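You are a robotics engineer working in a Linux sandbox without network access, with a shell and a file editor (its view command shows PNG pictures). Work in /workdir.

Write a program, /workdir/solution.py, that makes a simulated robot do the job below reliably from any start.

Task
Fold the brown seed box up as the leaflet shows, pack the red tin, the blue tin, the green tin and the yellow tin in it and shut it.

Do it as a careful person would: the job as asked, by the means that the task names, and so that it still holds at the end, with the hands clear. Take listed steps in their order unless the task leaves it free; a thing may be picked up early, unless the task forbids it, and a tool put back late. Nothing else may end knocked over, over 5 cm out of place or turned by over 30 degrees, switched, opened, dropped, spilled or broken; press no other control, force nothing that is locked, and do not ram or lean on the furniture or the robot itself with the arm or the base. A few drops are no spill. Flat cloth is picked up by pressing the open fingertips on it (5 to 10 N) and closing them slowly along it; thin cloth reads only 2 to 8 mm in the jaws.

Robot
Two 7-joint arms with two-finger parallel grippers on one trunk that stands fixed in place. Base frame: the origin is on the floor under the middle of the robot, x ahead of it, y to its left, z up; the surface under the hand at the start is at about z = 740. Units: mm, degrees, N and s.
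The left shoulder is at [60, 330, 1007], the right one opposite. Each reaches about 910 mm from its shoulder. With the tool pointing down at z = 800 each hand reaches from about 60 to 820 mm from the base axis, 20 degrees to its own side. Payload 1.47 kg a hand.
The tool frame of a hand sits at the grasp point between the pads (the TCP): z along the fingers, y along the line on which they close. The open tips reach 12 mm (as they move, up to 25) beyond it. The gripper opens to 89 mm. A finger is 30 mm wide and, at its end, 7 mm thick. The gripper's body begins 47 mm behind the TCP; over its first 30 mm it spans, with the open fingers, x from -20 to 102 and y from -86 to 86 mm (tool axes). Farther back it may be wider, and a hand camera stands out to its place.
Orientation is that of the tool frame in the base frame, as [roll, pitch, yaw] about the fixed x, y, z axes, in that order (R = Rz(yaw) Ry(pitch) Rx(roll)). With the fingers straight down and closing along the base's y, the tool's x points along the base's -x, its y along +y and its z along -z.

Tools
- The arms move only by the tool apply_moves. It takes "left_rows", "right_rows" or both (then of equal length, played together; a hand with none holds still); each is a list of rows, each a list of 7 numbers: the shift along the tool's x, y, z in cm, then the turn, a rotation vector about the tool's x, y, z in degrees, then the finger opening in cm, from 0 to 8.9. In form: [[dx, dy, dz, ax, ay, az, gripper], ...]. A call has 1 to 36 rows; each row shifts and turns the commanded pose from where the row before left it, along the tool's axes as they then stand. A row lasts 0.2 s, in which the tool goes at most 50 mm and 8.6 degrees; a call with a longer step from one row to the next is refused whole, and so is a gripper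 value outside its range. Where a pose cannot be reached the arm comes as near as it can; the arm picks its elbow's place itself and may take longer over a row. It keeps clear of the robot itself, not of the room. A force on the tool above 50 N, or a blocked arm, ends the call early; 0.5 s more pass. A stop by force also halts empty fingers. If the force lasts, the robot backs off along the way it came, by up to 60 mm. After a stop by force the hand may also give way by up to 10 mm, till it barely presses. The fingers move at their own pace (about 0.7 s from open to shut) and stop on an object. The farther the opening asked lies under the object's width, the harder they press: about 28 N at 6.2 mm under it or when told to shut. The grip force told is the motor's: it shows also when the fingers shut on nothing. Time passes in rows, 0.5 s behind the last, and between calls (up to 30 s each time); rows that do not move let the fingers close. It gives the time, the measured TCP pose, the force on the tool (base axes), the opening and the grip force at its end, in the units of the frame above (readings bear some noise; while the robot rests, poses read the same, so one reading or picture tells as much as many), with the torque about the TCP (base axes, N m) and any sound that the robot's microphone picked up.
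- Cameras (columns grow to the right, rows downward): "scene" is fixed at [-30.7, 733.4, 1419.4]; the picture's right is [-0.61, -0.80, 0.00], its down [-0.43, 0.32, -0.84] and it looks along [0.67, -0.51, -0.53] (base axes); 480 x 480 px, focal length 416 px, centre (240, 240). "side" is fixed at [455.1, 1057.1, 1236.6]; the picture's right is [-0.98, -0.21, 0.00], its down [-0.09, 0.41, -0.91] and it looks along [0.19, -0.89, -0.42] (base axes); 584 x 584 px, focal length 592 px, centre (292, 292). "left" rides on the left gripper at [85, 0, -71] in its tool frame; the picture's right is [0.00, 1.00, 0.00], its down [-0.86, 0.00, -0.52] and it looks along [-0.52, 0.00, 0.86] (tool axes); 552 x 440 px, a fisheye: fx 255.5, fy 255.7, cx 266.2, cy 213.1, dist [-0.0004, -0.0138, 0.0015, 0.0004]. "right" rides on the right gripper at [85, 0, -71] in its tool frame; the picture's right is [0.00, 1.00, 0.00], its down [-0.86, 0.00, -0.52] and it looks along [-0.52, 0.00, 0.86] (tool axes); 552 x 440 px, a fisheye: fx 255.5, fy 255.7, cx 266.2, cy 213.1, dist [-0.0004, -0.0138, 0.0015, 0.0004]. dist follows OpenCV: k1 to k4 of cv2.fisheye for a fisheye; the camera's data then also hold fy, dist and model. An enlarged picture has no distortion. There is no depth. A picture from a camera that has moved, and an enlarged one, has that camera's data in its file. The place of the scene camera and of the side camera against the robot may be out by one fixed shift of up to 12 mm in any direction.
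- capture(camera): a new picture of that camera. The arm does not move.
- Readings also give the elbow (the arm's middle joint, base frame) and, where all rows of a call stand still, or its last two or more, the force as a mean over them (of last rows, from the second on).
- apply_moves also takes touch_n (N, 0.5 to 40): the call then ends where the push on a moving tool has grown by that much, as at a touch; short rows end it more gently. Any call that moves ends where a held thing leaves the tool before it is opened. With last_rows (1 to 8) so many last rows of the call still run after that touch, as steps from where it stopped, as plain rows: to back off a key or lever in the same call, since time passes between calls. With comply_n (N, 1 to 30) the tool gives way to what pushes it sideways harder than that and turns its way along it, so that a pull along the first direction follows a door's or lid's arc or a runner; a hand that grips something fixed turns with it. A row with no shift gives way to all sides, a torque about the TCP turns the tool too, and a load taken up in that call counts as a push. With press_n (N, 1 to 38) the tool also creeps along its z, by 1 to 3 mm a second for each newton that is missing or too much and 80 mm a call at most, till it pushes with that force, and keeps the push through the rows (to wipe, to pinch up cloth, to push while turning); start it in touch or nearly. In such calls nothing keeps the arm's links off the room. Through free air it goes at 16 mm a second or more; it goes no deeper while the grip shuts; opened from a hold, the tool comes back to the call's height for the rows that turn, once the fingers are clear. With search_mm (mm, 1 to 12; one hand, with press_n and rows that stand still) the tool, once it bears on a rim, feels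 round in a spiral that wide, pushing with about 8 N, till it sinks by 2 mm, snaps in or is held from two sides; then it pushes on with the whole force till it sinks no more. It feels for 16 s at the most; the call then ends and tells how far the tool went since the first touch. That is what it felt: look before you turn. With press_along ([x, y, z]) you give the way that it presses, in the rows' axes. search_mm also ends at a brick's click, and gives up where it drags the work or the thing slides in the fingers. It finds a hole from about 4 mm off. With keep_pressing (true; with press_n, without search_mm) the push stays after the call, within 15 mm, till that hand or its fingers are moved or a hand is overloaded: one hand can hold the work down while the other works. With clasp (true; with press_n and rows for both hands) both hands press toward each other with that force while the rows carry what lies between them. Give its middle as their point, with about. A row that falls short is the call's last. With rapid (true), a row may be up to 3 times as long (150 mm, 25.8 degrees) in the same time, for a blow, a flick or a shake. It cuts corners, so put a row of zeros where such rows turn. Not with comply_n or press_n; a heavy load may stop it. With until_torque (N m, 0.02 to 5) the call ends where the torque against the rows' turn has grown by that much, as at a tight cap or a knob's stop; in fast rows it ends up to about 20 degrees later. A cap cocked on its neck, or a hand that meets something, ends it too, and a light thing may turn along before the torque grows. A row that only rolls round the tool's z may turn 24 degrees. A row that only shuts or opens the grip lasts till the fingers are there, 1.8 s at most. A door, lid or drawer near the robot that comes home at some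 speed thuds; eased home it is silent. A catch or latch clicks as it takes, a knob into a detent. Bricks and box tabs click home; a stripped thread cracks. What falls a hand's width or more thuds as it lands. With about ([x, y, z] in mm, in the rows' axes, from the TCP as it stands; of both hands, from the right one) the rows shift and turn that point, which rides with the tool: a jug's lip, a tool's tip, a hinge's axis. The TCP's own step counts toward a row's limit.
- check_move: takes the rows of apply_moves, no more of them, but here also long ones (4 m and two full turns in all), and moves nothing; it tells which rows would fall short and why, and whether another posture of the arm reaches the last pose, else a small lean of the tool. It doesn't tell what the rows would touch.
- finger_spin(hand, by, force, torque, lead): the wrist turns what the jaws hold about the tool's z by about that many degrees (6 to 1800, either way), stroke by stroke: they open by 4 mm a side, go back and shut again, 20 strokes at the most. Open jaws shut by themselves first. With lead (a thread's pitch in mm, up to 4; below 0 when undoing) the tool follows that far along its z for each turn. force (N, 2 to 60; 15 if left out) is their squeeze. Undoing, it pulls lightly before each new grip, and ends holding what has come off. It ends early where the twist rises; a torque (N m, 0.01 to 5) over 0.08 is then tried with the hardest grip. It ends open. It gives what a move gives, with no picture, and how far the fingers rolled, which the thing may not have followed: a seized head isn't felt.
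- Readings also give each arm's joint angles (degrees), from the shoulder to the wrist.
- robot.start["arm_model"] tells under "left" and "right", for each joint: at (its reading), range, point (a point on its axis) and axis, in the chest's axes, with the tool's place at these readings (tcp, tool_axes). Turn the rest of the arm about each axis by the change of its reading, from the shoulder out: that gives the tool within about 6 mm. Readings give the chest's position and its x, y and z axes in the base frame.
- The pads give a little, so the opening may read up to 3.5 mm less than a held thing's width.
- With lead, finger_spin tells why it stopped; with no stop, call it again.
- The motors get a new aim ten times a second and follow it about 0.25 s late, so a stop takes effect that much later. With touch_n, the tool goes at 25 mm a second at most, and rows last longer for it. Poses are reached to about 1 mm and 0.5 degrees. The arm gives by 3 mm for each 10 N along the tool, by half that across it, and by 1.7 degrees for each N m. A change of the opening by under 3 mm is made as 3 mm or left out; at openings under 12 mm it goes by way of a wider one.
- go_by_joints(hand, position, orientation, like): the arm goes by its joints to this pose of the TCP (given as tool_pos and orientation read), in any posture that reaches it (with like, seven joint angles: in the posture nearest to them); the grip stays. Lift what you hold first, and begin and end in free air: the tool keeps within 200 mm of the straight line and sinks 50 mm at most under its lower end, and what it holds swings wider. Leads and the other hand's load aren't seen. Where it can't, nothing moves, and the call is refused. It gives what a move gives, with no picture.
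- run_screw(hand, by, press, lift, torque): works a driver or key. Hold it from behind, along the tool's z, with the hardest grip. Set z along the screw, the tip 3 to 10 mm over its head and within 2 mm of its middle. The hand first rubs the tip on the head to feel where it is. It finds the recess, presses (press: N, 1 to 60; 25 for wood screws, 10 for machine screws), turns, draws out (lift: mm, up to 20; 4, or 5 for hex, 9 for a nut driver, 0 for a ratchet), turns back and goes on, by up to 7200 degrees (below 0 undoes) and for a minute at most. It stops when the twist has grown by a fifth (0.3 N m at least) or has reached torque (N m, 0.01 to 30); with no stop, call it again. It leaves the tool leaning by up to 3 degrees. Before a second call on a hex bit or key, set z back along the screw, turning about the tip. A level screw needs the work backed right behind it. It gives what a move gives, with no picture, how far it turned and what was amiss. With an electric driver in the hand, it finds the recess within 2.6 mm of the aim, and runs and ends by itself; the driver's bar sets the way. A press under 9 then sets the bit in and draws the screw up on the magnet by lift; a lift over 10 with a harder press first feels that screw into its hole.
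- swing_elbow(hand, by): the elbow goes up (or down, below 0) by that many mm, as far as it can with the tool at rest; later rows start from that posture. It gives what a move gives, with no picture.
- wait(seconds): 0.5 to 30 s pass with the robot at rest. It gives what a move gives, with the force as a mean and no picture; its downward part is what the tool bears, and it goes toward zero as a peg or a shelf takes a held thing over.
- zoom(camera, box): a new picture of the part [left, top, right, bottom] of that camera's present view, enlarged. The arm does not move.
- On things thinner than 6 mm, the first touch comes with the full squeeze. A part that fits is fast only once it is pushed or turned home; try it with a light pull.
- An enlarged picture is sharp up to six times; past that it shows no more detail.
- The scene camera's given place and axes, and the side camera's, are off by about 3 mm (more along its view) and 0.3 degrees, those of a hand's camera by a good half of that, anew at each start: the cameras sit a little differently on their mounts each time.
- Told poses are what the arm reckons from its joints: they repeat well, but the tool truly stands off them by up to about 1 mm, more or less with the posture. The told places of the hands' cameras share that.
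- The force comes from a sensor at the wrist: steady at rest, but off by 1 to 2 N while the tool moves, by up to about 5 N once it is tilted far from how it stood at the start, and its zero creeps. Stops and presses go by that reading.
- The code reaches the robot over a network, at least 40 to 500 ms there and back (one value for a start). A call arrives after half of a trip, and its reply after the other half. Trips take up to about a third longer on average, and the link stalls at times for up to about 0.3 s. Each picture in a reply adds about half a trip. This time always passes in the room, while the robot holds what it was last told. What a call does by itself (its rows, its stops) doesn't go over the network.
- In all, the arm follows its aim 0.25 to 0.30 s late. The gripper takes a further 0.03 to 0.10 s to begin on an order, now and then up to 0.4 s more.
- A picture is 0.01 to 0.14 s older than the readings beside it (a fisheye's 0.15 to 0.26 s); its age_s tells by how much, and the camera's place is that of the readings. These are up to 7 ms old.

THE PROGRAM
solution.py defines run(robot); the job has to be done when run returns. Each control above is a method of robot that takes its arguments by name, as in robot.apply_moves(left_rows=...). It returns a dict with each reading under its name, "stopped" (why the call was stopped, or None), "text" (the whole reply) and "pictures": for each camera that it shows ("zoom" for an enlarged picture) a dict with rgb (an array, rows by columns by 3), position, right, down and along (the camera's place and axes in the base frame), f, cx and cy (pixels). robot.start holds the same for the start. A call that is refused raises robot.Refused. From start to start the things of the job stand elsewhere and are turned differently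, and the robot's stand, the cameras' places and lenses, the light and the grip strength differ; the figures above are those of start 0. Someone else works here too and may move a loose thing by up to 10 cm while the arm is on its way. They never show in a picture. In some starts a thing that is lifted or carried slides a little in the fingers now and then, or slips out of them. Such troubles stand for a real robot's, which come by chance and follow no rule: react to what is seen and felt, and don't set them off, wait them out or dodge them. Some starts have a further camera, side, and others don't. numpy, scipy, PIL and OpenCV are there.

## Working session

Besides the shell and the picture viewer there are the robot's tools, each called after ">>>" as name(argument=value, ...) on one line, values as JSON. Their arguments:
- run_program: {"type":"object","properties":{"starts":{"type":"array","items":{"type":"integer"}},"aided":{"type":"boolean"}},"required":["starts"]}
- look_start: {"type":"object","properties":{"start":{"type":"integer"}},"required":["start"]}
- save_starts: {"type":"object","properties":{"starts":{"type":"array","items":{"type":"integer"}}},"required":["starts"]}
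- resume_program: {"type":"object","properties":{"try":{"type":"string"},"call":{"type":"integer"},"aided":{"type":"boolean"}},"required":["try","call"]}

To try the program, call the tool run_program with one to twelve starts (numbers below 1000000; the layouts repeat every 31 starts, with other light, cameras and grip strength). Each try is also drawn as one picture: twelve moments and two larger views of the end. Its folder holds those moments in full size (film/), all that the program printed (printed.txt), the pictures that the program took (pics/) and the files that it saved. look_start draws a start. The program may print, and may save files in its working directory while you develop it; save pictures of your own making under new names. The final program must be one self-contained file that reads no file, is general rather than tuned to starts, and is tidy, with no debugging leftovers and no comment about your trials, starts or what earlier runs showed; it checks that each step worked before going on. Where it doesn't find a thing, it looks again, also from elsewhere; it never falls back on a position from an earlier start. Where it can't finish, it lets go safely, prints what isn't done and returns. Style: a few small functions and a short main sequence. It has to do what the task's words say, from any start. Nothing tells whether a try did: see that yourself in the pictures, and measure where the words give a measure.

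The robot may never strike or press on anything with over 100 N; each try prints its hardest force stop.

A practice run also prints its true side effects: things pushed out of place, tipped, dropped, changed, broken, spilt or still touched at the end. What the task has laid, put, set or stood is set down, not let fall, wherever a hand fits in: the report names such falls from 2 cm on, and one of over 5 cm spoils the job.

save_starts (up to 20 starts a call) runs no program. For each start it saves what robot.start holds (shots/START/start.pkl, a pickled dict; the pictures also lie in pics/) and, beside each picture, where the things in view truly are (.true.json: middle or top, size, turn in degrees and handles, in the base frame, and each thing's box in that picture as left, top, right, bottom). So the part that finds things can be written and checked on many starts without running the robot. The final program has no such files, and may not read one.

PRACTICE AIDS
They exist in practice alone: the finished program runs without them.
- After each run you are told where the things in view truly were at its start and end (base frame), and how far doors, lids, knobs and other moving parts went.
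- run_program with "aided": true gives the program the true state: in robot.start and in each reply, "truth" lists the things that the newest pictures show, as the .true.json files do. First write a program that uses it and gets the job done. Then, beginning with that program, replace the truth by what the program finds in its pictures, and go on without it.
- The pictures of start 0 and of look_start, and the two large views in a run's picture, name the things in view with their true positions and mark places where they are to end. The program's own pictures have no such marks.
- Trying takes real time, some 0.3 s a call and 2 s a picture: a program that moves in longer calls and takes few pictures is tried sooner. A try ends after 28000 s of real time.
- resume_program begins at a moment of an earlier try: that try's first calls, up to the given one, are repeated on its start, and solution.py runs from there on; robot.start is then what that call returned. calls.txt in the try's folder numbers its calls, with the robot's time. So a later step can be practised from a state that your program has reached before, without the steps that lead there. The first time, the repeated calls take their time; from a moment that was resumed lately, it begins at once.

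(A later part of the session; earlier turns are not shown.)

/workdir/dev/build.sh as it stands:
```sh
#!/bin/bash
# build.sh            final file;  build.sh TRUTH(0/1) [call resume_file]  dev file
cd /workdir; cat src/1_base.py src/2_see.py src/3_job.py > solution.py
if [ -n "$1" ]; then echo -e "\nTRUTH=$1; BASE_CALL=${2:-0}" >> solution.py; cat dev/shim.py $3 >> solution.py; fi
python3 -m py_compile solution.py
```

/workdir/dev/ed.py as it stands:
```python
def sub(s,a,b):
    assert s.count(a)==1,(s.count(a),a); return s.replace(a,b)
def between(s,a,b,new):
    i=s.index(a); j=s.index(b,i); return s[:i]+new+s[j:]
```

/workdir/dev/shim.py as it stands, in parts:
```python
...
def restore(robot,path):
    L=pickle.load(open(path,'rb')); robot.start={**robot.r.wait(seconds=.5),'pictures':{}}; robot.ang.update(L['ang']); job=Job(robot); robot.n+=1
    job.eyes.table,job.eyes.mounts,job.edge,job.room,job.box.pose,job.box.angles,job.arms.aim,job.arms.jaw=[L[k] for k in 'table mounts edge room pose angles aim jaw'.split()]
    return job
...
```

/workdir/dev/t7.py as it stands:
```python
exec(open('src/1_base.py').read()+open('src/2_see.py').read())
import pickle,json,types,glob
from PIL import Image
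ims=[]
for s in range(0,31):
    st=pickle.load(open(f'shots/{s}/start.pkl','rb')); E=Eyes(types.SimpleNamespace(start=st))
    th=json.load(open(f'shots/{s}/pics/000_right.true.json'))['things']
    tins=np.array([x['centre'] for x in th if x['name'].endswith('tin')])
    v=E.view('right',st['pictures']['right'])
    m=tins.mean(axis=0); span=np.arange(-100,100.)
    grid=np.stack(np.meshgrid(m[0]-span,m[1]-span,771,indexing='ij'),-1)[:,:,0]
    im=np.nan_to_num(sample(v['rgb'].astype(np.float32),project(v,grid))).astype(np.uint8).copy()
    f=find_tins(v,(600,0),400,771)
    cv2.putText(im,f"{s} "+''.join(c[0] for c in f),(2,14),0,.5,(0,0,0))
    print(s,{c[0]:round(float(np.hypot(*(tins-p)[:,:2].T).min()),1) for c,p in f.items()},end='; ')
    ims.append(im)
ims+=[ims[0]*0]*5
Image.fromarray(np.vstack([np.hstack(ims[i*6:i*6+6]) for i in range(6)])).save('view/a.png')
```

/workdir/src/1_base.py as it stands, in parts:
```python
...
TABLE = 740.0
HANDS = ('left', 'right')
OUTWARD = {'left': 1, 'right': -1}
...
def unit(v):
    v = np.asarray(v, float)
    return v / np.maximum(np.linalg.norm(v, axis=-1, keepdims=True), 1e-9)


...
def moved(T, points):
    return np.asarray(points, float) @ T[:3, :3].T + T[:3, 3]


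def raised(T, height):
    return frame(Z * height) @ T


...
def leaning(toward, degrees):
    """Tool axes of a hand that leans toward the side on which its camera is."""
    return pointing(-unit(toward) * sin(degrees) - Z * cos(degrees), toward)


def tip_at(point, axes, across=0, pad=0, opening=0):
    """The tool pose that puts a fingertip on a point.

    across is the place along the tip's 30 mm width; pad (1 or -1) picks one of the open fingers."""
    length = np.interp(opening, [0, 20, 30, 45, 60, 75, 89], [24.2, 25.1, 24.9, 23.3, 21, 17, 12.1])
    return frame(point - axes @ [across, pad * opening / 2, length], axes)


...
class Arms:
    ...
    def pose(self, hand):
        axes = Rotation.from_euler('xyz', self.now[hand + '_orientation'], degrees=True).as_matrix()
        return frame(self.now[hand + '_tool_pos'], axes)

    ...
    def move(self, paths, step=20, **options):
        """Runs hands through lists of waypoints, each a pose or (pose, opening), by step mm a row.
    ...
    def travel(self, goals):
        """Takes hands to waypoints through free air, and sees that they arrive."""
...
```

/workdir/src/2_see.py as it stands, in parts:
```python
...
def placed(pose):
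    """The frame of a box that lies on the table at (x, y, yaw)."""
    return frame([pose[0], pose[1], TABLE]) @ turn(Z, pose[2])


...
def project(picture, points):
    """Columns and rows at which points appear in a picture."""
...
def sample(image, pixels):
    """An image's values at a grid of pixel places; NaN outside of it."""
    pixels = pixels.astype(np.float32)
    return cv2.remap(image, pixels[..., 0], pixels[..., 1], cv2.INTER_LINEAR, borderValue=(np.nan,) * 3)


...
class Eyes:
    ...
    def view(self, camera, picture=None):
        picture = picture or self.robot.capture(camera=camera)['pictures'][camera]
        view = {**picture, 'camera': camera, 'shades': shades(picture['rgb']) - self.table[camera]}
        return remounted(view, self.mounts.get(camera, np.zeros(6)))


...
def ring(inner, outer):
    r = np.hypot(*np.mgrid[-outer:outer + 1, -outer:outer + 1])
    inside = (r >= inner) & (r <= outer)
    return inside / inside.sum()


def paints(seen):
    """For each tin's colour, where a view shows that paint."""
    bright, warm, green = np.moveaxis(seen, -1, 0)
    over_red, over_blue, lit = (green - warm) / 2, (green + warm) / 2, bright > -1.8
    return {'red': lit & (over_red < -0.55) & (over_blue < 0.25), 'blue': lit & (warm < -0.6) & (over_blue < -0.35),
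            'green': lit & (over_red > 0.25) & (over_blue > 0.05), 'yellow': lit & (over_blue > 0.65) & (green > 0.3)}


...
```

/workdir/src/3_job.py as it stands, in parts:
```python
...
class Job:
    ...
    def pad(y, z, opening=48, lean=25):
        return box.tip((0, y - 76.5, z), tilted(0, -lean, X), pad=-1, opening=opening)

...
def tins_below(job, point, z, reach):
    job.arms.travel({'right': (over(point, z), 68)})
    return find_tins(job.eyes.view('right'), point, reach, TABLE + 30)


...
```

View /workdir/view/a.png

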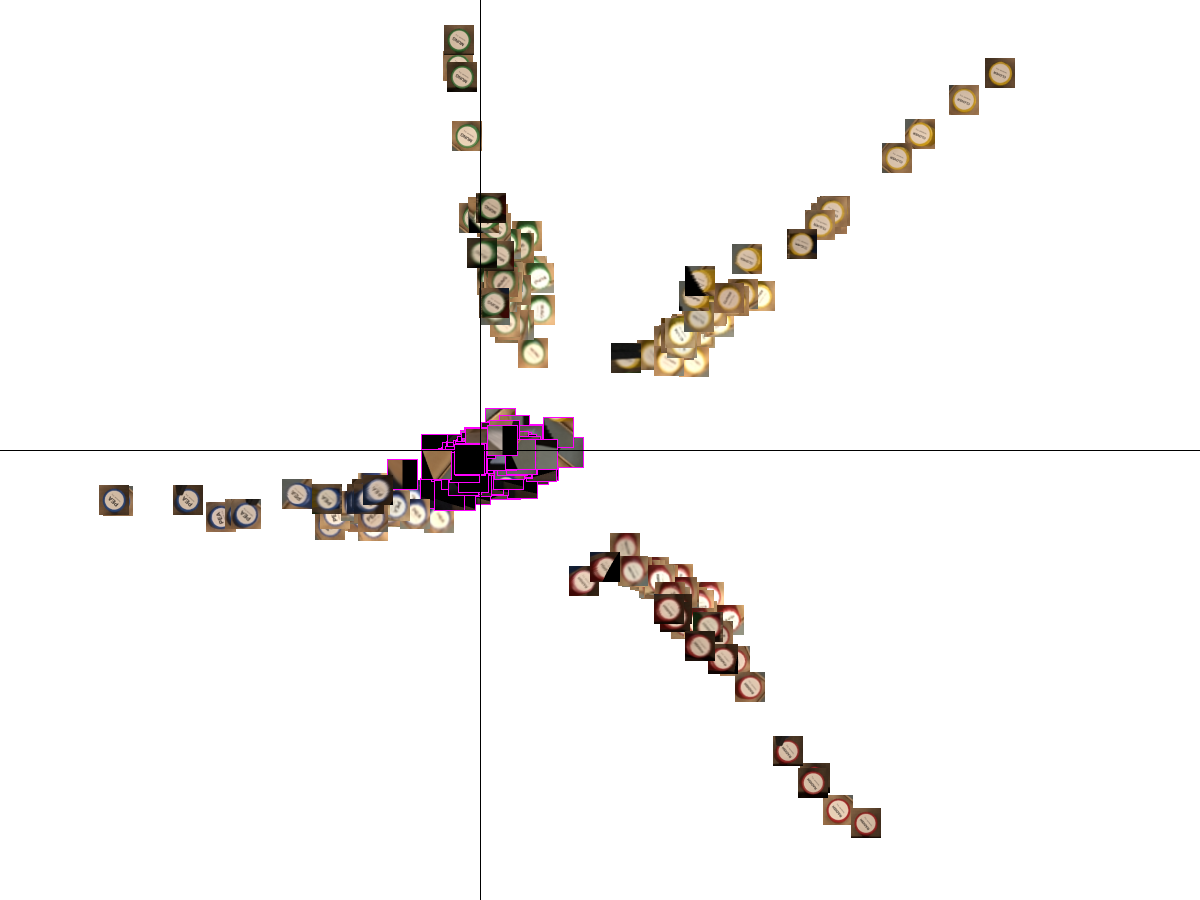

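```bash
cd /workdir && cat > /tmp/p.py <<'E'
exec(open('dev/ed.py').read())
s=open('src/2_see.py').read()
s=s[:s.index('def paints(seen):')]+'''# The warmth and greenness of each tin's rim against its white label.
PAINTS = {'red': (1, -1), 'blue': (-1, -0.35), 'green': (0, 1), 'yellow': (1, 0.65)}


def find_tins(view, middle, reach):
    """The middles of the tins' tops within reach of a place, by the tins' colours."""
    span = np.arange(-reach, reach + 1.0)
    grid = np.stack(np.meshgrid(middle[0] + span, middle[1] + span, TABLE + 30, indexing='ij'), -1)[:, :, 0]
    seen = np.nan_to_num(sample(view['shades'], project(view, grid)))
    palest = np.exp(seen[..., 0] - np.maximum(0, (seen[..., 2] + abs(seen[..., 1])) / 2))
    label, rim = (cv2.filter2D(palest, -1, ring(*radii)) for radii in ((12, 19), (20, 25)))
    contrast = (label - rim) / (label + 0.3)
    peaks = (contrast == ndimage.maximum_filter(contrast, 35)) & (contrast > 0.3)
    tints = cv2.filter2D(seen, -1, ring(20, 23) - np.pad(ring(0, 16), 7))[peaks][:, 1:]
    likeness = contrast[peaks] * np.minimum(np.linalg.norm(tints, axis=1), 0.4)
    return {max(PAINTS, key=lambda colour: unit(PAINTS[colour]) @ tints[i]): grid[peaks][i]
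            for i in np.argsort(likeness) if likeness[i] > 0.065}
'''
open('src/2_see.py','w').write(s)
s=open('src/3_job.py').read()
s=sub(s,"point, reach, TABLE + 30)","point, reach)")
open('src/3_job.py','w').write(s)
E
python3 /tmp/p.py; sed -i 's/400,771)/400)/' dev/t7.py; python3 dev/t7.py; dev/build.sh 1
```

```text
0 {'b': 2.2, 'g': 1.4, 'y': 2.8, 'r': 2.8}; 1 {'b': 1.4, 'g': 1.4, 'y': 3.2, 'r': 1.4}; 2 {'b': 3.0, 'g': 3.0, 'y': 3.0, 'r': 3.0}; 3 {'b': 1.4, 'g': 1.4, 'r': 1.4, 'y': 1.4}; 4 {'b': 2.8, 'y': 1.4, 'g': 3.0, 'r': 4.5}; 5 {'b': 2.2, 'y': 2.2, 'r': 2.8, 'g': 1.4}; 6 {'b': 1.0, 'g': 2.2, 'y': 0.0, 'r': 1.0}; 7 {'b': 3.2, 'g': 3.0, 'y': 3.2, 'r': 3.2}; 8 {'b': 1.0, 'g': 1.0, 'y': 1.4, 'r': 2.0}; 9 {'b': 3.2, 'g': 3.6, 'y': 3.6, 'r': 3.6}; 10 {'b': 3.0, 'g': 1.0, 'y': 2.0, 'r': 2.2}; 11 {'b': 4.1, 'g': 3.2, 'y': 4.5}; 12 {'b': 3.2, 'y': 3.2, 'r': 3.6}; 13 {'b': 3.2, 'g': 3.6, 'y': 3.2, 'r': 3.6}; 14 {'b': 1.0, 'g': 2.0, 'y': 1.0, 'r': 1.0}; 15 {'b': 2.2, 'g': 2.2, 'y': 1.4, 'r': 2.0}; 16 {'b': 2.0, 'y': 2.0, 'g': 1.4, 'r': 1.4}; 17 {'b': 3.2, 'g': 4.0, 'y': 3.2, 'r': 3.0}; 18 {'b': 2.2, 'g': 2.2, 'y': 1.0, 'r': 2.2}; 19 {'b': 0.0, 'y': 0.0, 'g': 2.2, 'r': 1.0}; 20 {'g': 2.2, 'b': 1.4, 'r': 2.2, 'y': 2.0}; 21 {'b': 3.2, 'y': 3.2, 'g': 3.2, 'r': 3.2}; 22 {'b': 2.2, 'g': 3.2, 'y': 3.6, 'r': 2.2}; 23 {'b': 2.8, 'y': 1.4, 'g': 2.0, 'r': 2.2}; 24 {'b': 5.4, 'y': 5.8, 'g': 4.5, 'r': 4.1}; 25 {'b': 1.0, 'y': 1.4, 'g': 1.0, 'r': 0.0}; 26 {'b': 2.0, 'g': 1.4, 'y': 2.2, 'r': 2.2}; 27 {'b': 1.4, 'y': 2.0, 'g': 3.0, 'r': 2.2}; 28 {'b': 2.0, 'g': 3.0, 'y': 2.2, 'r': 1.0}; 29 {'b': 2.2, 'g': 2.2, 'y': 3.2, 'r': 2.2}; 30 {'b': 0.0, 'g': 1.0, 'y': 0.0, 'r': 1.4}; 
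```

>>> run_program(starts=[3,29], aided=true)

```text
start 3: the program ran to its end; ended at 308 s after 148 calls; force stops 0; side effects: swap box is still touched; swap box inner is still touched; picture: runs/047_start3/film.png
truly, at the start (base frame, mm): brown seed box middle [503.0, 223.0, 741.0], turned 4.0 degrees; tin middle [447.0, -123.0, 758.0], turned -89.0 degrees; brown seed box inside top [503.0, 225.0, 743.0], turned 4.0 degrees; tin middle [466.0, -205.0, 758.0], turned -80.0 degrees; tin middle [529.0, -104.0, 758.0], turned -71.0 degrees; tin middle [548.0, -186.0, 758.0], turned -62.0 degrees; brown seed box left side middle [400.0, 216.0, 741.0], turned to 0.0 degrees (shut 90.0, open 0.0); brown seed box left front ear middle [407.0, 116.0, 741.0], turned to -0.0 degrees (shut 90.0, open 0.0); brown seed box front wall middle [510.0, 125.0, 741.0], turned to -0.0 degrees (shut 90.0, open 0.0); brown seed box left back ear middle [393.0, 313.0, 741.0], turned to 0.0 degrees (shut 90.0, open 0.0); brown seed box wall top middle [512.0, 101.0, 741.0], turned to -0.0 degrees (shut 90.0, open 0.0); brown seed box inner wall middle [514.0, 76.0, 741.0], turned to 0.0 degrees (shut 90.0, open 0.0); brown seed box back wall middle [495.0, 321.0, 741.0], turned to -0.0 degrees (shut 90.0, open 0.0); tin board middle [498.0, -154.0, 745.0], turned -77.0 degrees; brown seed box right side middle [606.0, 231.0, 741.0], turned to 0.0 degrees (shut 90.0, open 0.0); brown seed box right front ear middle [613.0, 131.0, 741.0], turned to -0.0 degrees (shut 90.0, open 0.0)
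truly, at the end (base frame, mm): brown seed box middle [384.0, 168.0, 741.0], turned -89.0 degrees; tin middle [447.0, -123.0, 758.0], turned -89.0 degrees; brown seed box inside top [386.0, 168.0, 743.0], turned -89.0 degrees; tin middle [466.0, -205.0, 758.0], turned -80.0 degrees; tin middle [529.0, -104.0, 758.0], turned -71.0 degrees; tin middle [548.0, -186.0, 758.0], turned -62.0 degrees; brown seed box wall top middle [311.0, 166.0, 786.0], turned to 67.0 degrees (shut 90.0, open 0.0); brown seed box inner wall middle [334.0, 167.0, 793.0], turned to 5.7 degrees (shut 90.0, open 0.0); brown seed box front wall middle [308.0, 166.0, 763.0], turned to 90.6 degrees (shut 90.0, open 0.0); brown seed box left front ear middle [310.0, 220.0, 762.0], turned to 91.1 degrees (shut 90.0, open 0.0); brown seed box right front ear middle [312.0, 112.0, 762.0], turned to 91.1 degrees (shut 90.0, open 0.0); brown seed box left back ear middle [455.0, 225.0, 762.0], turned to 93.5 degrees (shut 90.0, open 0.0); brown seed box left side middle [382.0, 248.0, 763.0], turned to 91.7 degrees (shut 90.0, open 0.0); brown seed box back wall middle [482.0, 169.0, 742.0], turned to 0.0 degrees (shut 90.0, open 0.0); brown seed box right back ear middle [457.0, 112.0, 762.0], turned to 92.7 degrees (shut 90.0, open 0.0); brown seed box right side middle [386.0, 87.0, 763.0], turned to 91.7 degrees (shut 90.0, open 0.0)
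truly, parts that move: brown seed box left side turns from 90 (shut) to 0 (open) degrees: 0 at the start, 0 to 159.6 on the way, 91.7 at the end; brown seed box left front ear turns from 90 (shut) to 0 (open) degrees: -0 at the start, -75.4 to 156.7 on the way, 91.1 at the end; brown seed box front wall turns from 90 (shut) to 0 (open) degrees: -0 at the start, -1.1 to 90.7 on the way, 90.6 at the end; brown seed box left back ear turns from 90 (shut) to 0 (open) degrees: 0 at the start, -75.4 to 162.4 on the way, 93.5 at the end; brown seed box wall top turns from 90 (shut) to 0 (open) degrees: -0 at the start, -0 to 70 on the way, 67 at the end; brown seed box inner wall turns from 90 (shut) to 0 (open) degrees: 0 at the start, 0 to 9.2 on the way, 5.7 at the end; brown seed box back wall turns from 90 (shut) to 0 (open) degrees: -0 at the start, -0 to -0 on the way, 0 at the end; brown seed box right side turns from 90 (shut) to 0 (open) degrees: 0 at the start, 0 to 159.2 on the way, 91.7 at the end

start 29: the program ran to its end; ended at 395 s after 194 calls; force stops 0; side effects: swap box is still touched; swap box inner is still touched; picture: runs/047_start29/film.png
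truly, at the start (base frame, mm): brown seed box middle [637.0, 185.0, 741.0], turned 22.0 degrees; tin middle [620.0, -110.0, 758.0], turned -151.0 degrees; brown seed box inside top [636.0, 187.0, 743.0], turned 22.0 degrees; tin middle [557.0, -165.0, 758.0], turned -142.0 degrees; tin middle [676.0, -173.0, 758.0], turned -133.0 degrees; tin middle [613.0, -228.0, 758.0], turned -124.0 degrees; brown seed box left back ear middle [505.0, 237.0, 741.0], turned to 0.0 degrees (shut 90.0, open 0.0); tin board middle [617.0, -169.0, 745.0], turned -139.0 degrees; brown seed box left side middle [541.0, 147.0, 741.0], turned to 0.0 degrees (shut 90.0, open 0.0); brown seed box left lid wing middle [477.0, 330.0, 741.0], turned to 0.0 degrees (shut 90.0, open 0.0); brown seed box back wall middle [600.0, 276.0, 741.0], turned to -0.0 degrees (shut 90.0, open 0.0); brown seed box left front ear middle [579.0, 54.0, 741.0], turned to -0.0 degrees (shut 90.0, open 0.0); brown seed box lid middle [565.0, 363.0, 741.0], turned to 0.0 degrees (shut 90.0, open 0.0); brown seed box front wall middle [674.0, 94.0, 741.0], turned to -0.0 degrees (shut 90.0, open 0.0); brown seed box lid flap middle [531.0, 445.0, 741.0], turned to 0.0 degrees (shut 90.0, open 0.0); brown seed box wall top middle [683.0, 71.0, 741.0], turned to -0.0 degrees (shut 90.0, open 0.0)
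truly, at the end (base frame, mm): brown seed box middle [432.0, 167.0, 741.0], turned -89.0 degrees; tin middle [620.0, -110.0, 758.0], turned -151.0 degrees; brown seed box inside top [433.0, 167.0, 743.0], turned -89.0 degrees; tin middle [557.0, -165.0, 758.0], turned -142.0 degrees; tin middle [676.0, -173.0, 758.0], turned -133.0 degrees; tin middle [613.0, -228.0, 758.0], turned -124.0 degrees; brown seed box wall top middle [359.0, 166.0, 786.0], turned to 65.6 degrees (shut 90.0, open 0.0); brown seed box inner wall middle [382.0, 167.0, 793.0], turned to 9.3 degrees (shut 90.0, open 0.0); brown seed box front wall middle [355.0, 166.0, 763.0], turned to 90.5 degrees (shut 90.0, open 0.0); brown seed box left front ear middle [358.0, 220.0, 762.0], turned to 89.9 degrees (shut 90.0, open 0.0); brown seed box right front ear middle [359.0, 113.0, 762.0], turned to 89.9 degrees (shut 90.0, open 0.0); brown seed box left back ear middle [501.0, 225.0, 762.0], turned to 96.4 degrees (shut 90.0, open 0.0); brown seed box left side middle [431.0, 248.0, 763.0], turned to 92.1 degrees (shut 90.0, open 0.0); brown seed box back wall middle [530.0, 169.0, 742.0], turned to 0.0 degrees (shut 90.0, open 0.0); brown seed box right back ear middle [504.0, 112.0, 762.0], turned to 93.3 degrees (shut 90.0, open 0.0); brown seed box right side middle [433.0, 87.0, 763.0], turned to 92.1 degrees (shut 90.0, open 0.0)
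truly, parts that move: brown seed box left back ear turns from 90 (shut) to 0 (open) degrees: 0 at the start, -74.4 to 166.7 on the way, 96.4 at the end; brown seed box left side turns from 90 (shut) to 0 (open) degrees: 0 at the start, 0 to 159.3 on the way, 92.1 at the end; brown seed box left lid wing turns from 90 (shut) to 0 (open) degrees: 0 at the start, 0 to 0.1 on the way, 0.1 at the end; brown seed box back wall turns from 90 (shut) to 0 (open) degrees: -0 at the start, -0 to -0 on the way, 0 at the end; brown seed box left front ear turns from 90 (shut) to 0 (open) degrees: -0 at the start, -74.4 to 154.6 on the way, 89.9 at the end; brown seed box lid turns from 90 (shut) to 0 (open) degrees: 0 at the start, 0 to 0 on the way, -0 at the end; brown seed box front wall turns from 90 (shut) to 0 (open) degrees: -0 at the start, -1 to 90.6 on the way, 90.5 at the end; brown seed box lid flap turns from 90 (shut) to 0 (open) degrees: 0 at the start, 0 to 0 on the way, 0 at the end
```

```bash
cd /workdir && cat runs/047_start3/log.txt | cut -c1-190; echo; grep -n -E "drag|see|rror|roll" runs/047_start29/log.txt | cut -c1-150 | head -70
```

```text
4 t6 rearrange<survey lw88.9 rw88.9 
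5 t12 rearrange<survey 
   see9 0.47 0.98 0.98 0.50 err -0.2,-1.6,0.3 
11 t20 drag_to_edge<_run_code lF-3,-1,11 rF-1,-2,5 box=503,224,742,4,0 to 423,159,-45 by [[-75, 190], [75, -65]]
12 t24 drag_to_edge<_run_code lF-3,3,10 rF3,0,6 box=486,148,742,-27,0
13 t26 drag_to_edge<_run_code box=485,148,742,-27,0
   see17 0.14 0.18 0.97 0.13 0.48 err -0.7,-1.7,0.3 
19 t35 drag_to_edge<_run_code lF-3,0,9 rF-1,-2,7 box=485,148,741,-27,0 to 380,166,-86 by [[-75, 175], [90, -5]]
20 t39 drag_to_edge<_run_code lF0,3,7 rF4,-1,7 box=412,128,742,-68,0
21 t41 drag_to_edge<_run_code box=411,127,742,-68,0
   see25 0.07 0.13 0.97 0.19 0.49 err -0.9,0.2,0.2 
27 t49 drag_to_edge<_run_code lF-4,1,10 rF-1,-2,8 box=412,127,741,-68,0 to 374,170,-90 by [[-90, 85], [90, 40]]
28 t54 drag_to_edge<_run_code lF-1,-2,8 rF4,-1,6 box=384,164,741,-86,0
29 t55 drag_to_edge<_run_code box=383,165,742,-86,0
   see33 0.53 0.97 0.97 0.55 0.55 err -0.9,0.5,0.2 
35 t64 drag_to_edge<_run_code lF-4,0,12 rF-2,-3,9 box=384,165,741,-86,0 to 374,170,-90 by [[-90, 70], [90, 55]]
36 t68 drag_to_edge<_run_code lF0,1,10 rF4,1,7 box=381,167,741,-88,0
37 t70 drag_to_edge<_run_code box=380,167,742,-88,0
   see41 0.98 err -1.3,0.3,0.1 
   see45 0.87 err -1.6,1.3,0.4 
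   see49 0.97 err -1.6,0.1,0.1 
   see52 0.97 err -0.6,0.4,0.3 
54 t87 holding<fold_tray lF-4,2,12 box=380,167,741,-88,0
59 t99 fold_flank<fold lF0,3,14 rF-4,-11,13 RS=145 RFE=-22 RBE=-22 box=380,168,741,-88,0
60 t100 fold_flank<fold lF0,3,14 rF-4,-10,14 RS=156 RFE=-60 RBE=-60
61 t116 wait<fold_flank lF1,6,14 rF-2,-7,10 RS=159 RFE=-74 RBE=-74 box=381,169,741,-88,0
62 t119 fold_flank<fold lF0,5,14 RS=95 RFE=-42 RBE=-42 box=381,168,741,-88,0
   see65 0.96 err -0.2,1.8,-0.1 RS~97 
66 t124 holding<fold_tray box=380,167,742,-88,0
   see70 0.97 err -0.4,1.5,-0.0 
72 t130 holding<fold_tray rF-1,-2,7 box=380,168,741,-88,0
77 t142 fold_flank<fold lF-4,12,14 rF-1,-3,18 LS=146 LFE=-24 LBE=-24 box=381,167,741,-88,0
78 t144 fold_flank<fold lF-4,7,13 rF-1,-3,18 LS=158 LFE=-68 LBE=-68
79 t160 wait<fold_flank lF-3,6,12 rF0,-4,18 LS=160 LFE=-75 LBE=-75 box=382,167,741,-88,0
80 t162 fold_flank<fold rF0,-4,18 LS=96 LFE=-43 LBE=-43
   see83 0.96 err -0.7,-0.6,0.2 LS~98 
85 t173 fold_ear<turn_ears_in rF0,-4,18 LS=78 LBE=162 box=382,167,741,-89,0
86 t177 wait<fold_ear rF0,-3,18 
87 t179 fold_ear<turn_ears_in rF0,-3,17 LBE=94
   see90 0.96 err 0.2,0.1,0.3 LBE~91 
92 t187 square_side<turn_ears_in rF0,-3,18 LS=92
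94 t194 fold_ear<turn_ears_in rF0,-2,17 LS=87 LFE=157
95 t199 wait<fold_ear rF0,-2,17 box=382,168,741,-89,0
96 t200 fold_ear<turn_ears_in rF0,-1,17 LFE=90
   see99 0.96 err 0.7,-0.0,0.2 LFE~91 
101 t208 square_side<turn_ears_in rF0,-1,16 LS=92
102 t212 holding<fold_tray box=381,167,742,-89,0
   see106 0.97 err 0.4,0.7,0.2 
108 t219 holding<fold_tray lF-4,0,11 box=381,167,741,-89,0
113 t224 wait<look lF-3,0,18 box=382,167,741,-89,0
   see114 0.95 err 0.0,1.4,0.2 
116 t233 fold_ear<turn_ears_in lF-3,2,18 RS=77 RBE=160 box=382,167,741,-88,0
117 t237 wait<fold_ear lF-2,1,18 
118 t239 fold_ear<turn_ears_in lF-2,1,18 RBE=93
119 t241 travel<watch lF-2,2,18 box=383,167,741,-88,0
   see121 0.96 err 0.1,1.3,-0.3 RBE~90 
123 t248 square_side<turn_ears_in lF-2,1,18 RS=92
125 t256 fold_ear<turn_ears_in lF-2,1,18 RS=87 RFE=156
126 t260 wait<fold_ear lF-1,1,17 
127 t262 fold_ear<turn_ears_in lF-2,1,18 RFE=90
   see130 0.96 err 1.0,1.3,-0.4 RFE~91 
132 t270 square_side<turn_ears_in lF-1,1,17 RS=92
134 t277 lift_from_beside<raise_front_wall lF0,3,17 rF-6,-4,-1 FW=91 box=383,168,741,-89,0
135 t280 wait<lift_from_beside lF0,3,16 rF-5,-3,0 box=384,168,741,-89,0
136 t284 lift_from_beside<raise_front_wall lF0,2,16 FW=49
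   see139 0.97 err 0.4,1.3,0.2 FW~50 
142 t294 roll_front_wall<fold_tray lF0,2,17 FW=85 WT=4 IW=3
143 t299 roll_front_wall<fold_tray lF0,2,16 rF1,0,8 rw52.1 FW=90 WT=58 IW=9 box=384,167,741,-89,0
144 t303 roll_front_wall<fold_tray lF2,1,15 rF-4,-3,14 rw33.8 LFE=94 WT=70 IW=5 RFE=94
145 t304 grip<roll_front_wall lF2,1,15 rF-3,-2,14 box=384,168,741,-89,0
147 t307 grip<roll_front_wall lF2,1,16 rF-2,-1,9 
148 t308 shift<roll_front_wall LFE=91 WT=67 RFE=91 stopped in row 2 (right hand): the held thing left the tool; the commanded pose is now the measured one
^^^^^^^^^^^
  File "solution.py", line 1104, in run
    fold_tray(job)
    ~~~~~~~~~^^^^^
  File "solution.py", line 891, in fold_tray
    roll_front_wall(job, 'right')
    ~~~~~~~~~~~~~~~^^^^^^^^^^^^^^
  File "solution.py", line 864, in roll_front_wall
    arms.shift(hand, 2 * Z)
    ~~~~~~~~~~^^^^^^^^^^^^^
  File "solution.py", line 176, in shift
    self.move({hand: [frame(by) @ self.aim[hand]] * 2}, step, **options)
    ~~~~~~~~~^^^^^^^^^^^^^^^^^^^^^^^^^^^^^^^^^^^^^^^^^^^^^^^^^^^^^^^^^^^
  File "solution.py", line 158, in move
    raise Trouble(self.now['stopped'])
<run_path>.Trouble: stopped in row 2 (right hand): the held thing left the tool; the commanded pose is now the measured one

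real 427

3:   see9 0.51 0.19 0.97 0.21 err -2.4,1.4,-0.1 
4:11 t20 drag_to_edge<_run_code lF-3,-1,9 rF-3,-2,7 box=637,186,742,22,0 to 556,165,-32 by [[45, 220], [-45, -95]]
5:12 t24 drag_to_edge<_run_code lF-3,2,8 rF3,-1,6 box=580,150,742,-22,0
6:13 t26 drag_to_edge<_run_code box=579,149,742,-22,0
7:   see17 0.11 0.29 0.97 0.24 0.46 err -2.2,1.7,0.2 
8:19 t35 drag_to_edge<_run_code lF-4,0,11 rF-2,-2,5 box=579,149,741,-22,0 to 422,170,-90 by [[-90, 85], [30, -5]]
9:20 t40 drag_to_edge<_run_code lF1,2,7 rF2,-2,7 box=497,137,741,-49,0
10:21 t42 drag_to_edge<_run_code box=495,137,742,-49,0
11:   see25 0.11 0.21 0.97 0.08 0.46 err -0.8,0.2,0.1 
12:27 t50 drag_to_edge<_run_code lF-4,0,11 rF-2,-2,8 box=496,137,741,-49,0 to 422,170,-90 by [[-90, 85], [90, 10]]
13:28 t55 drag_to_edge<_run_code lF2,2,8 rF3,-1,7 box=459,149,741,-72,0
14:29 t56 drag_to_edge<_run_code box=457,149,742,-72,0
15:   see33 0.22 0.17 0.97 0.16 0.49 err -1.5,0.9,0.2 
16:35 t65 drag_to_edge<_run_code lF-4,0,12 rF-3,-2,9 box=458,149,741,-72,0 to 422,170,-90 by [[-90, 85], [90, 40]]
17:36 t70 drag_to_edge<_run_code lF0,2,10 rF3,-1,7 box=449,153,741,-77,0
18:37 t71 drag_to_edge<_run_code box=448,153,742,-77,0
19:   see41 0.98 err -2.3,2.0,-0.1 
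20:43 t79 drag_to_edge<_run_code lF-4,0,11 rF-4,-3,9 box=448,153,741,-77,0 to 422,170,-90 by [[-90, 85], [90, 40]]
21:44 t84 drag_to_edge<_run_code lF-1,2,10 rF4,-2,6 box=440,158,741,-82,0
22:45 t85 drag_to_edge<_run_code box=439,158,742,-82,0
23:   see49 0.98 err -2.2,1.6,0.0 
24:51 t93 drag_to_edge<_run_code lF-4,0,12 rF-3,-2,9 box=439,158,741,-82,0 to 422,170,-90 by [[-90, 70], [90, 55]]
25:52 t98 drag_to_edge<_run_code lF-1,-2,12 rF3,-1,6 box=438,159,741,-83,0
26:53 t99 drag_to_edge<_run_code box=437,159,742,-83,0
27:   see58 0.98 err -1.7,2.6,0.2 
28:60 t108 drag_to_edge<_run_code lF-3,0,9 rF-3,-2,9 box=438,160,741,-83,0 to 422,170,-90 by [[-90, 70], [90, 55]]
29:61 t113 drag_to_edge<_run_code lF0,0,8 rF3,-1,6 box=434,162,741,-85,0
30:62 t114 drag_to_edge<_run_code box=433,162,742,-85,0
31:   see66 0.98 err -2.4,2.4,-0.3 
32:68 t122 drag_to_edge<_run_code lF-2,-1,9 rF-3,-3,8 box=433,162,741,-85,0 to 422,170,-90 by [[-90, 70], [90, 55]]
33:69 t127 drag_to_edge<_run_code lF1,-1,7 rF3,0,5 box=432,163,741,-86,0
34:70 t129 drag_to_edge<_run_code box=430,163,742,-86,0
35:   see74 0.98 err -1.6,2.2,-0.2 
36:77 t138 drag_to_edge<_run_code lF-2,-2,9 rF-2,-2,9 box=431,164,741,-86,0 to 422,170,-90 by [[-90, 70], [90, 55]]
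37:78 t143 drag_to_edge<_run_code lF-2,-1,9 rF3,0,6 box=430,164,741,-87,0
38:79 t144 drag_to_edge<_run_code box=430,165,742,-87,0
39:   see83 0.98 err -2.8,1.7,-0.0 
40:85 t152 drag_to_edge<_run_code lF-4,0,9 rF-3,-2,8 box=430,165,741,-87,0 to 422,170,-90 by [[-90, 70], [90, 55]]
41:86 t156 drag_to_edge<_run_code lF-3,0,9 rF3,0,6 
42:87 t158 drag_to_edge<_run_code box=429,165,742,-87,0
43:   see91 0.98 err -2.0,2.8,-0.7 
44:   see95 0.86 err 0.4,-0.2,0.2 
45:   see99 0.80 0.80 0.80 0.52 0.41 err -2.6,3.9,-0.5 
46:   see102 0.97 err -0.7,1.5,-0.4 
52:   see115 0.96 err 0.2,2.4,-0.6 RS~97 
54:   see120 0.97 err -1.2,1.1,-0.5 
61:   see133 0.96 err -1.5,0.5,-0.0 LS~97 
65:   see140 0.96 err -1.4,0.3,-0.4 LBE~95 
71:   see149 0.96 err -1.0,0.3,0.4 LFE~89 
74:   see156 0.97 err -0.6,1.1,0.4 
76:   see164 0.96 err 0.8,1.8,0.3 
80:   see171 0.96 err 0.1,1.6,-0.4 RBE~93 
85:   see180 0.96 err 0.8,1.9,-0.3 RFE~91 
90:   see189 0.96 err 0.2,1.7,-0.3 FW~49 
91:192 t386 roll_front_wall<fold_tray lF1,2,16 FW=84 WT=4 IW=3
92:193 t392 roll_front_wall<fold_tray lF1,2,16 rF0,0,8 rw52.8 LFE=90 FW=90 WT=58 IW=10 box=432,167,741,-89,0
93:194 t395 roll_front_wall<fold_tray rw33.2 WT=66 stopped in row 15 (right hand): the held thing left the tool; the commanded pose is now the measure
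100:    roll_front_wall(job, 'right')
102:  File "solution.py", line 859, in roll_front_wall
```

```bash
cd /workdir; grep -n -E "roll|front_wall" runs/046_start3/log.txt runs/046_start13/log.txt | cut -c1-220; grep -n -A42 "^def roll_front_wall" runs/046_start13/solution.py; ls runs/047_start3/film; ls runs/046_start3/film
```

```text
runs/046_start3/log.txt:40:121 t286 lift_from_beside<raise_front_wall lF-1,3,17 rF-6,-4,0 LS=87 LFE=90 FW=90 RS=87 RFE=90 box=379,170,741,-90,0
runs/046_start3/log.txt:42:123 t292 lift_from_beside<raise_front_wall lF0,2,17 LFE=84 FW=48 RFE=84
runs/046_start3/log.txt:43:128 t300 roll_front_wall<fold_tray lF0,2,17 LFE=88 FW=80 WT=3 IW=3 RFE=88 box=380,169,741,-90,0
runs/046_start3/log.txt:44:129 t304 roll_front_wall<fold_tray lF0,2,17 rF-2,-1,5 LS=89 LFE=90 FW=91 WT=89 IW=11 RS=89 RFE=92
runs/046_start3/log.txt:45:130 t308 roll_front_wall<fold_tray lF0,2,17 rw47.5 LFE=86 FW=51 WT=44 IW=1 RFE=86
runs/046_start3/log.txt:46:131 t313 roll_front_wall<fold_tray lF1,2,16 rF-7,-6,21 rw65.7 LFE=88 FW=71 WT=62 RFE=88
runs/046_start3/log.txt:47:132 t316 roll_front_wall<fold_tray lF1,2,16 rF-6,-6,21 rw67.6 FW=73 WT=83 IW=6 box=381,170,741,-90,0
runs/046_start3/log.txt:48:133 t318 grip<roll_front_wall lF1,2,16 rF-6,-5,21 rw67.3 
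runs/046_start3/log.txt:49:134 t319 shift<roll_front_wall lF2,2,15 rF-8,-6,23 rw63.5 FW=70
runs/046_start3/log.txt:50:135 t321 grip<roll_front_wall lF2,2,15 rF-8,-6,23 rw63.1 
runs/046_start3/log.txt:51:137 t323 grip<roll_front_wall lF2,2,15 rF-7,-5,21 
runs/046_start3/log.txt:52:138 t325 shift<roll_front_wall lF3,3,14 rF-16,-10,29 rw48.3 FW=62 WT=77 IW=1 box=381,170,742,-90,0
runs/046_start3/log.txt:53:139 t326 grip<roll_front_wall rF-1,-2,3 rw26.2 LFE=90 FW=90 WT=2 IW=-1 RFE=90 box=388,169,741,-90,0 stopped in row 2 (right hand): the held thing left the tool; the commanded pose is now the me
runs/046_start3/log.txt:60:    roll_front_wall(job, 'right')
runs/046_start3/log.txt:62:  File "solution.py", line 672, in roll_front_wall
runs/046_start13/log.txt:37:107 t252 lift_from_beside<raise_front_wall lF1,3,17 rF-5,-2,-1 LFE=90 LS=87 FW=91 RFE=90 RS=87 box=480,211,741,-90,0
runs/046_start13/log.txt:39:109 t258 lift_from_beside<raise_front_wall lF1,2,17 LFE=84 FW=48 RFE=84
runs/046_start13/log.txt:40:114 t266 roll_front_wall<fold_tray lF1,2,17 LFE=88 FW=80 WT=3 IW=2 RFE=88
runs/046_start13/log.txt:41:115 t270 roll_front_wall<fold_tray lF1,2,16 rF-1,-1,5 LFE=90 LS=89 FW=91 WT=89 IW=11 RFE=90 RS=89
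runs/046_start13/log.txt:42:116 t275 roll_front_wall<fold_tray lF1,2,17 rw47.9 LFE=88 FW=67 WT=58 IW=3 RFE=88
runs/046_start13/log.txt:43:117 t278 roll_front_wall<fold_tray lF1,2,16 rF-1,-2,9 rw48.7 FW=80 WT=90 IW=21
runs/046_start13/log.txt:44:118 t282 roll_front_wall<fold_tray lF1,2,17 rF4,0,6 rw19.3 LFE=90 FW=88 IW=71 RFE=90
runs/046_start13/log.txt:45:119 t283 grip<roll_front_wall lF0,2,17 rF4,0,6 
runs/046_start13/log.txt:46:120 t284 shift<roll_front_wall lF0,2,17 rF4,1,4 box=479,211,741,-90,0
runs/046_start13/log.txt:47:121 t286 grip<roll_front_wall lF0,2,17 rF4,1,4 WT=88 IW=73
runs/046_start13/log.txt:48:122 t287 shift<roll_front_wall lF0,2,18 rF5,2,1 rw18.5 box=479,210,741,-90,0
runs/046_start13/log.txt:49:123 t288 grip<roll_front_wall lF0,2,18 rF5,2,1 IW=75
runs/046_start13/log.txt:50:124 t289 shift<roll_front_wall lF0,2,18 rF4,2,0 rw17.1 WT=83 IW=82
runs/046_start13/log.txt:51:125 t290 grip<roll_front_wall lF-1,2,18 rF4,2,-1 WT=81 IW=85
runs/046_start13/log.txt:52:126 t292 shift<roll_front_wall lF-1,1,18 rF2,0,-4 rw9.2 FW=90 WT=71 IW=109
runs/046_start13/log.txt:53:127 t293 grip<roll_front_wall lF-1,2,18 rF1,-2,-6 box=479,210,742,-90,0
runs/046_start13/log.txt:54:128 t296 grip<roll_front_wall lF-1,2,18 rw34.4 WT=73 IW=106 box=479,210,741,-90,0
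runs/046_start13/log.txt:55:130 t299 grip<roll_front_wall lF-1,2,18 
runs/046_start13/log.txt:56:132 t302 holding<roll_front_wall lF0,2,17 rF-1,-3,7 WT=81 IW=98 heard: click, click
runs/046_start13/log.txt:57:136 t306 wait<roll_front_wall lF0,2,17 rF-2,-4,18 
runs/046_start13/log.txt:58:137 t308 holding<roll_front_wall lF0,2,17 
649:def roll_front_wall(job, hand):
650-    """Curls the wall top over and the inner wall down, and clicks the tabs into their slots."""
651-    arms, box = job.arms, job.box
652-
653-    def pad(y, z, opening=0, lean=25):
654-        return box.tip((0, y - 76.5, z), tilted(0, -lean, X), pad=-1, opening=opening)
655-
656-    def squeezing(angle):
657-        y, lean = 7 + 27 * cos(angle) + 1.5 * sin(angle), min(25, 35 * (1 - angle / 90))
658-        return pad(y - 2 * cos(angle), 44.5 - 32 * sin(angle) + 1.5 * cos(angle), (y + 1.5) / cos(lean), lean)
659-
660-    arms.travel({hand: pad(-85, 110, lean=0)})
661-    arms.travel({hand: pad(-88, 42, lean=0)})
662-    arms.move({hand: [pad(-89 * cos(a) - 9, 89 * sin(a) - 7.5, lean=np.interp(a, [35, 80], [0, 20])) for a in range(30, 86, 5)]})
663-    arms.move({hand: [pad(*p) for p in ((-5, 78), (8, 76), (17, 71), (25, 63), (30, 54), (32, 46), (32, 41))]}, step=4)
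664-    arms.move({hand: [pad(24, 68)] + [pad(8, 78, opening) for opening in (0, 0, *range(12, 49, 6))]}, step=6)
665-    arms.move({hand: [pad(*p, 48) for p in ((15, 72), (22, 64), (27, 56), (30, 48), (31, 41), (31, 34))]}, step=4)
666-    arms.move({hand: [squeezing(a) for a in range(30, 91, 15) for _ in range(3)]}, step=5)
667-    arms.grip(hand, 3)
668-    for _ in range(7):
669-        if arms.width(hand) < 12:
670-            break
671-        arms.shift(hand, 2 * Z)
672-        arms.grip(hand, 3)
673-    closed = arms.width(hand) < 12
674-    arms.grip(hand, 35)
675-    arms.shift(hand, 45 * Z)
676-    if not closed:
677-        raise Trouble('the inner wall does not go down')
678-    arms.grip(hand, 0)
679-    with holding(job, hand, [(0, -73, 58), (0, -73, 46)], tilted(0, 0, X), force=19, across=0):
680-        arms.wait(1)
681-    job.watch(hand, creases=['front wall', 'wall top', 'inner wall'])
682-
683-
684-def fold_tray(job):
685-    """Leaflet steps 2 to 6: sides up, ears in, front wall up, over and down."""
686-    with holding_base(job, 'left'):
687-        raise_side(job, 'right')
688-    job.watch(*HANDS)
689-    with holding_base(job, 'right'):
690-        raise_side(job, 'left')
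691-        turn_ears_in(job, 'left')
00_0s.png
01_12s.png
02_29s.png
03_47s.png
04_68s.png
05_87s.png
06_116s.png
07_143s.png
08_183s.png
09_217s.png
10_262s.png
11_308s.png
00_0s.png
01_22s.png
02_46s.png
03_75s.png
04_94s.png
05_126s.png
06_152s.png
07_195s.png
08_217s.png
09_257s.png
10_288s.png
11_326s.png
```

View /workdir/runs/047_start3/film.png

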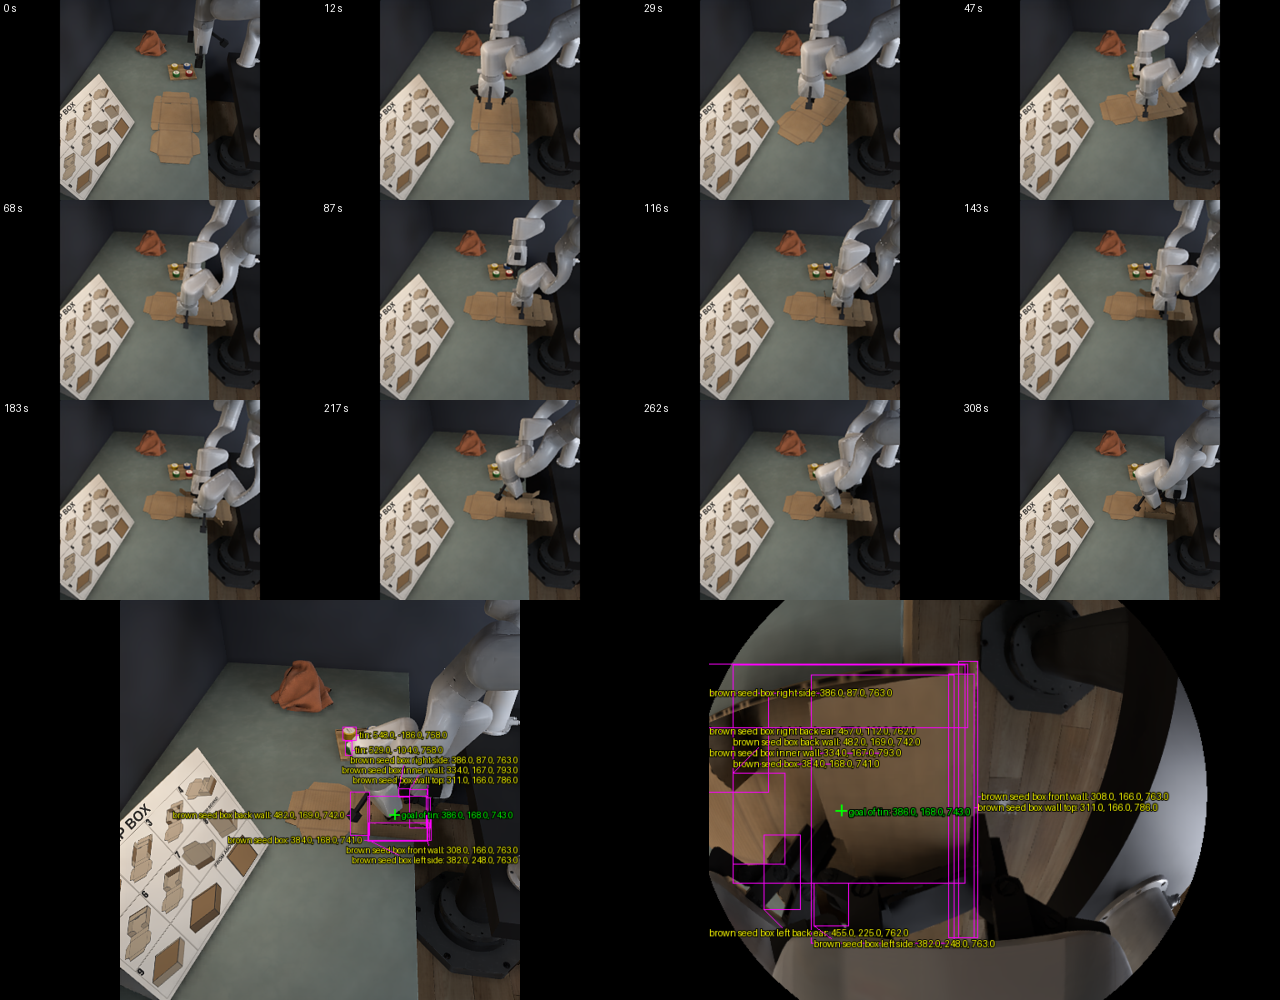

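```bash
cd /workdir
cat > dev/r_drag.py <<'E'

def resume(robot):
    job=restore(robot,'/workdir/runs/047_start29/look_033.pkl'); arms,box=job.arms,job.box
    def true():
        robot.capture(camera='left'); b=robot.box; box.pose=np.array([b[0],b[1],b[3]],float); return box.pose.copy()
    def go(name,spots,n,depth=-5,lean=20):
      axes = {hand: leaning(OUTWARD[hand] * Y, lean) for hand in HANDS}
      for d in (np.array([-20,15,-12]),np.array([20,-15,12])):
        p0=true(); frames=[placed(p0+d*t) for t in np.linspace(0,1,n)]
        paths={h:[tip_at(moved(T,[*s,3]),axes[h],15) for T in frames] for h,s in zip(HANDS,spots)}
        arms.travel({hand: raised(paths[hand][0], 30) for hand in HANDS})
        arms.move({hand: [raised(path[0], z) for z in (9, 5, 2, -1, -3, depth,depth,depth)] for hand, path in paths.items()})
        arms.move({hand: [raised(T, depth) for T in path] for hand, path in paths.items()})
        arms.move({hand: [raised(path[-1], 50)] for hand, path in paths.items()})
        print('RES',name,d,true()-p0)
    go('slow',[(-90,70),(90,55)],21); go('fast',[(-90,70),(90,55)],3)
    go('ears slow',[(-102,97),(102,97)],21); go('ears fast',[(-102,97),(102,97)],3)
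    go('wide fast',[(-108,60),(108,60)],3); go('ears fast deep',[(-102,97),(102,97)],3,-8);go('fast deep',[(-90,70),(90,55)],3,-8)
E
dev/build.sh 1 33 dev/r_drag.py
```

```text
(no output)
```

>>> resume_program(try="047_start29", call=33, aided=true)

```text
start 29: the program ran to its end; ended at 169 s after 87 calls; force stops 0; side effects: none; picture: runs/048_start29/film.png
truly, at the start (base frame, mm): brown seed box middle [637.0, 185.0, 741.0], turned 22.0 degrees; tin middle [620.0, -110.0, 758.0], turned -151.0 degrees; brown seed box inside top [636.0, 187.0, 743.0], turned 22.0 degrees; tin middle [557.0, -165.0, 758.0], turned -142.0 degrees; tin middle [676.0, -173.0, 758.0], turned -133.0 degrees; tin middle [613.0, -228.0, 758.0], turned -124.0 degrees; brown seed box left back ear middle [505.0, 237.0, 741.0], turned to 0.0 degrees (shut 90.0, open 0.0); tin board middle [617.0, -169.0, 745.0], turned -139.0 degrees; brown seed box left side middle [541.0, 147.0, 741.0], turned to 0.0 degrees (shut 90.0, open 0.0); brown seed box left lid wing middle [477.0, 330.0, 741.0], turned to 0.0 degrees (shut 90.0, open 0.0); brown seed box back wall middle [600.0, 276.0, 741.0], turned to -0.0 degrees (shut 90.0, open 0.0); brown seed box left front ear middle [579.0, 54.0, 741.0], turned to -0.0 degrees (shut 90.0, open 0.0); brown seed box lid middle [565.0, 363.0, 741.0], turned to 0.0 degrees (shut 90.0, open 0.0); brown seed box front wall middle [674.0, 94.0, 741.0], turned to -0.0 degrees (shut 90.0, open 0.0); brown seed box lid flap middle [531.0, 445.0, 741.0], turned to 0.0 degrees (shut 90.0, open 0.0); brown seed box wall top middle [683.0, 71.0, 741.0], turned to -0.0 degrees (shut 90.0, open 0.0)
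truly, at the end (base frame, mm): brown seed box middle [488.0, 141.0, 742.0], turned -67.0 degrees; tin middle [620.0, -110.0, 758.0], turned -151.0 degrees; brown seed box inside top [490.0, 142.0, 743.0], turned -67.0 degrees; tin middle [557.0, -165.0, 758.0], turned -142.0 degrees; tin middle [676.0, -173.0, 758.0], turned -133.0 degrees; tin middle [613.0, -228.0, 758.0], turned -124.0 degrees; brown seed box right back ear middle [619.0, 85.0, 742.0], turned to 0.0 degrees (shut 90.0, open 0.0); brown seed box left back ear middle [537.0, 274.0, 742.0], turned to 0.1 degrees (shut 90.0, open 0.0); brown seed box left side middle [448.0, 236.0, 742.0], turned to 0.0 degrees (shut 90.0, open 0.0); brown seed box right side middle [529.0, 46.0, 741.0], turned to -0.0 degrees (shut 90.0, open 0.0); brown seed box back wall middle [579.0, 180.0, 742.0], turned to 0.0 degrees (shut 90.0, open 0.0); brown seed box right lid wing middle [704.0, 132.0, 742.0], turned to 0.1 degrees (shut 90.0, open 0.0); brown seed box left lid wing middle [630.0, 304.0, 742.0], turned to 0.1 degrees (shut 90.0, open 0.0); brown seed box lid middle [664.0, 217.0, 742.0], turned to -0.0 degrees (shut 90.0, open 0.0); brown seed box left front ear middle [356.0, 196.0, 742.0], turned to 0.0 degrees (shut 90.0, open 0.0); brown seed box right front ear middle [437.0, 7.0, 742.0], turned to 0.0 degrees (shut 90.0, open 0.0)
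truly, parts that move: brown seed box left back ear turns from 90 (shut) to 0 (open) degrees: 0 at the start, 0 to 0.1 on the way, 0.1 at the end; brown seed box left side turns from 90 (shut) to 0 (open) degrees: 0 at the start, 0 to 0 on the way, 0 at the end; brown seed box left lid wing turns from 90 (shut) to 0 (open) degrees: 0 at the start, 0 to 0.1 on the way, 0.1 at the end; brown seed box back wall turns from 90 (shut) to 0 (open) degrees: -0 at the start, -0 to -0 on the way, 0 at the end; brown seed box left front ear turns from 90 (shut) to 0 (open) degrees: -0 at the start, -0 to -0 on the way, 0 at the end; brown seed box lid turns from 90 (shut) to 0 (open) degrees: 0 at the start, -0.1 to 0 on the way, -0 at the end; brown seed box front wall turns from 90 (shut) to 0 (open) degrees: -0 at the start, -0 to -0 on the way, 0 at the end; brown seed box lid flap turns from 90 (shut) to 0 (open) degrees: 0 at the start, 0 to 0 on the way, 0 at the end
```

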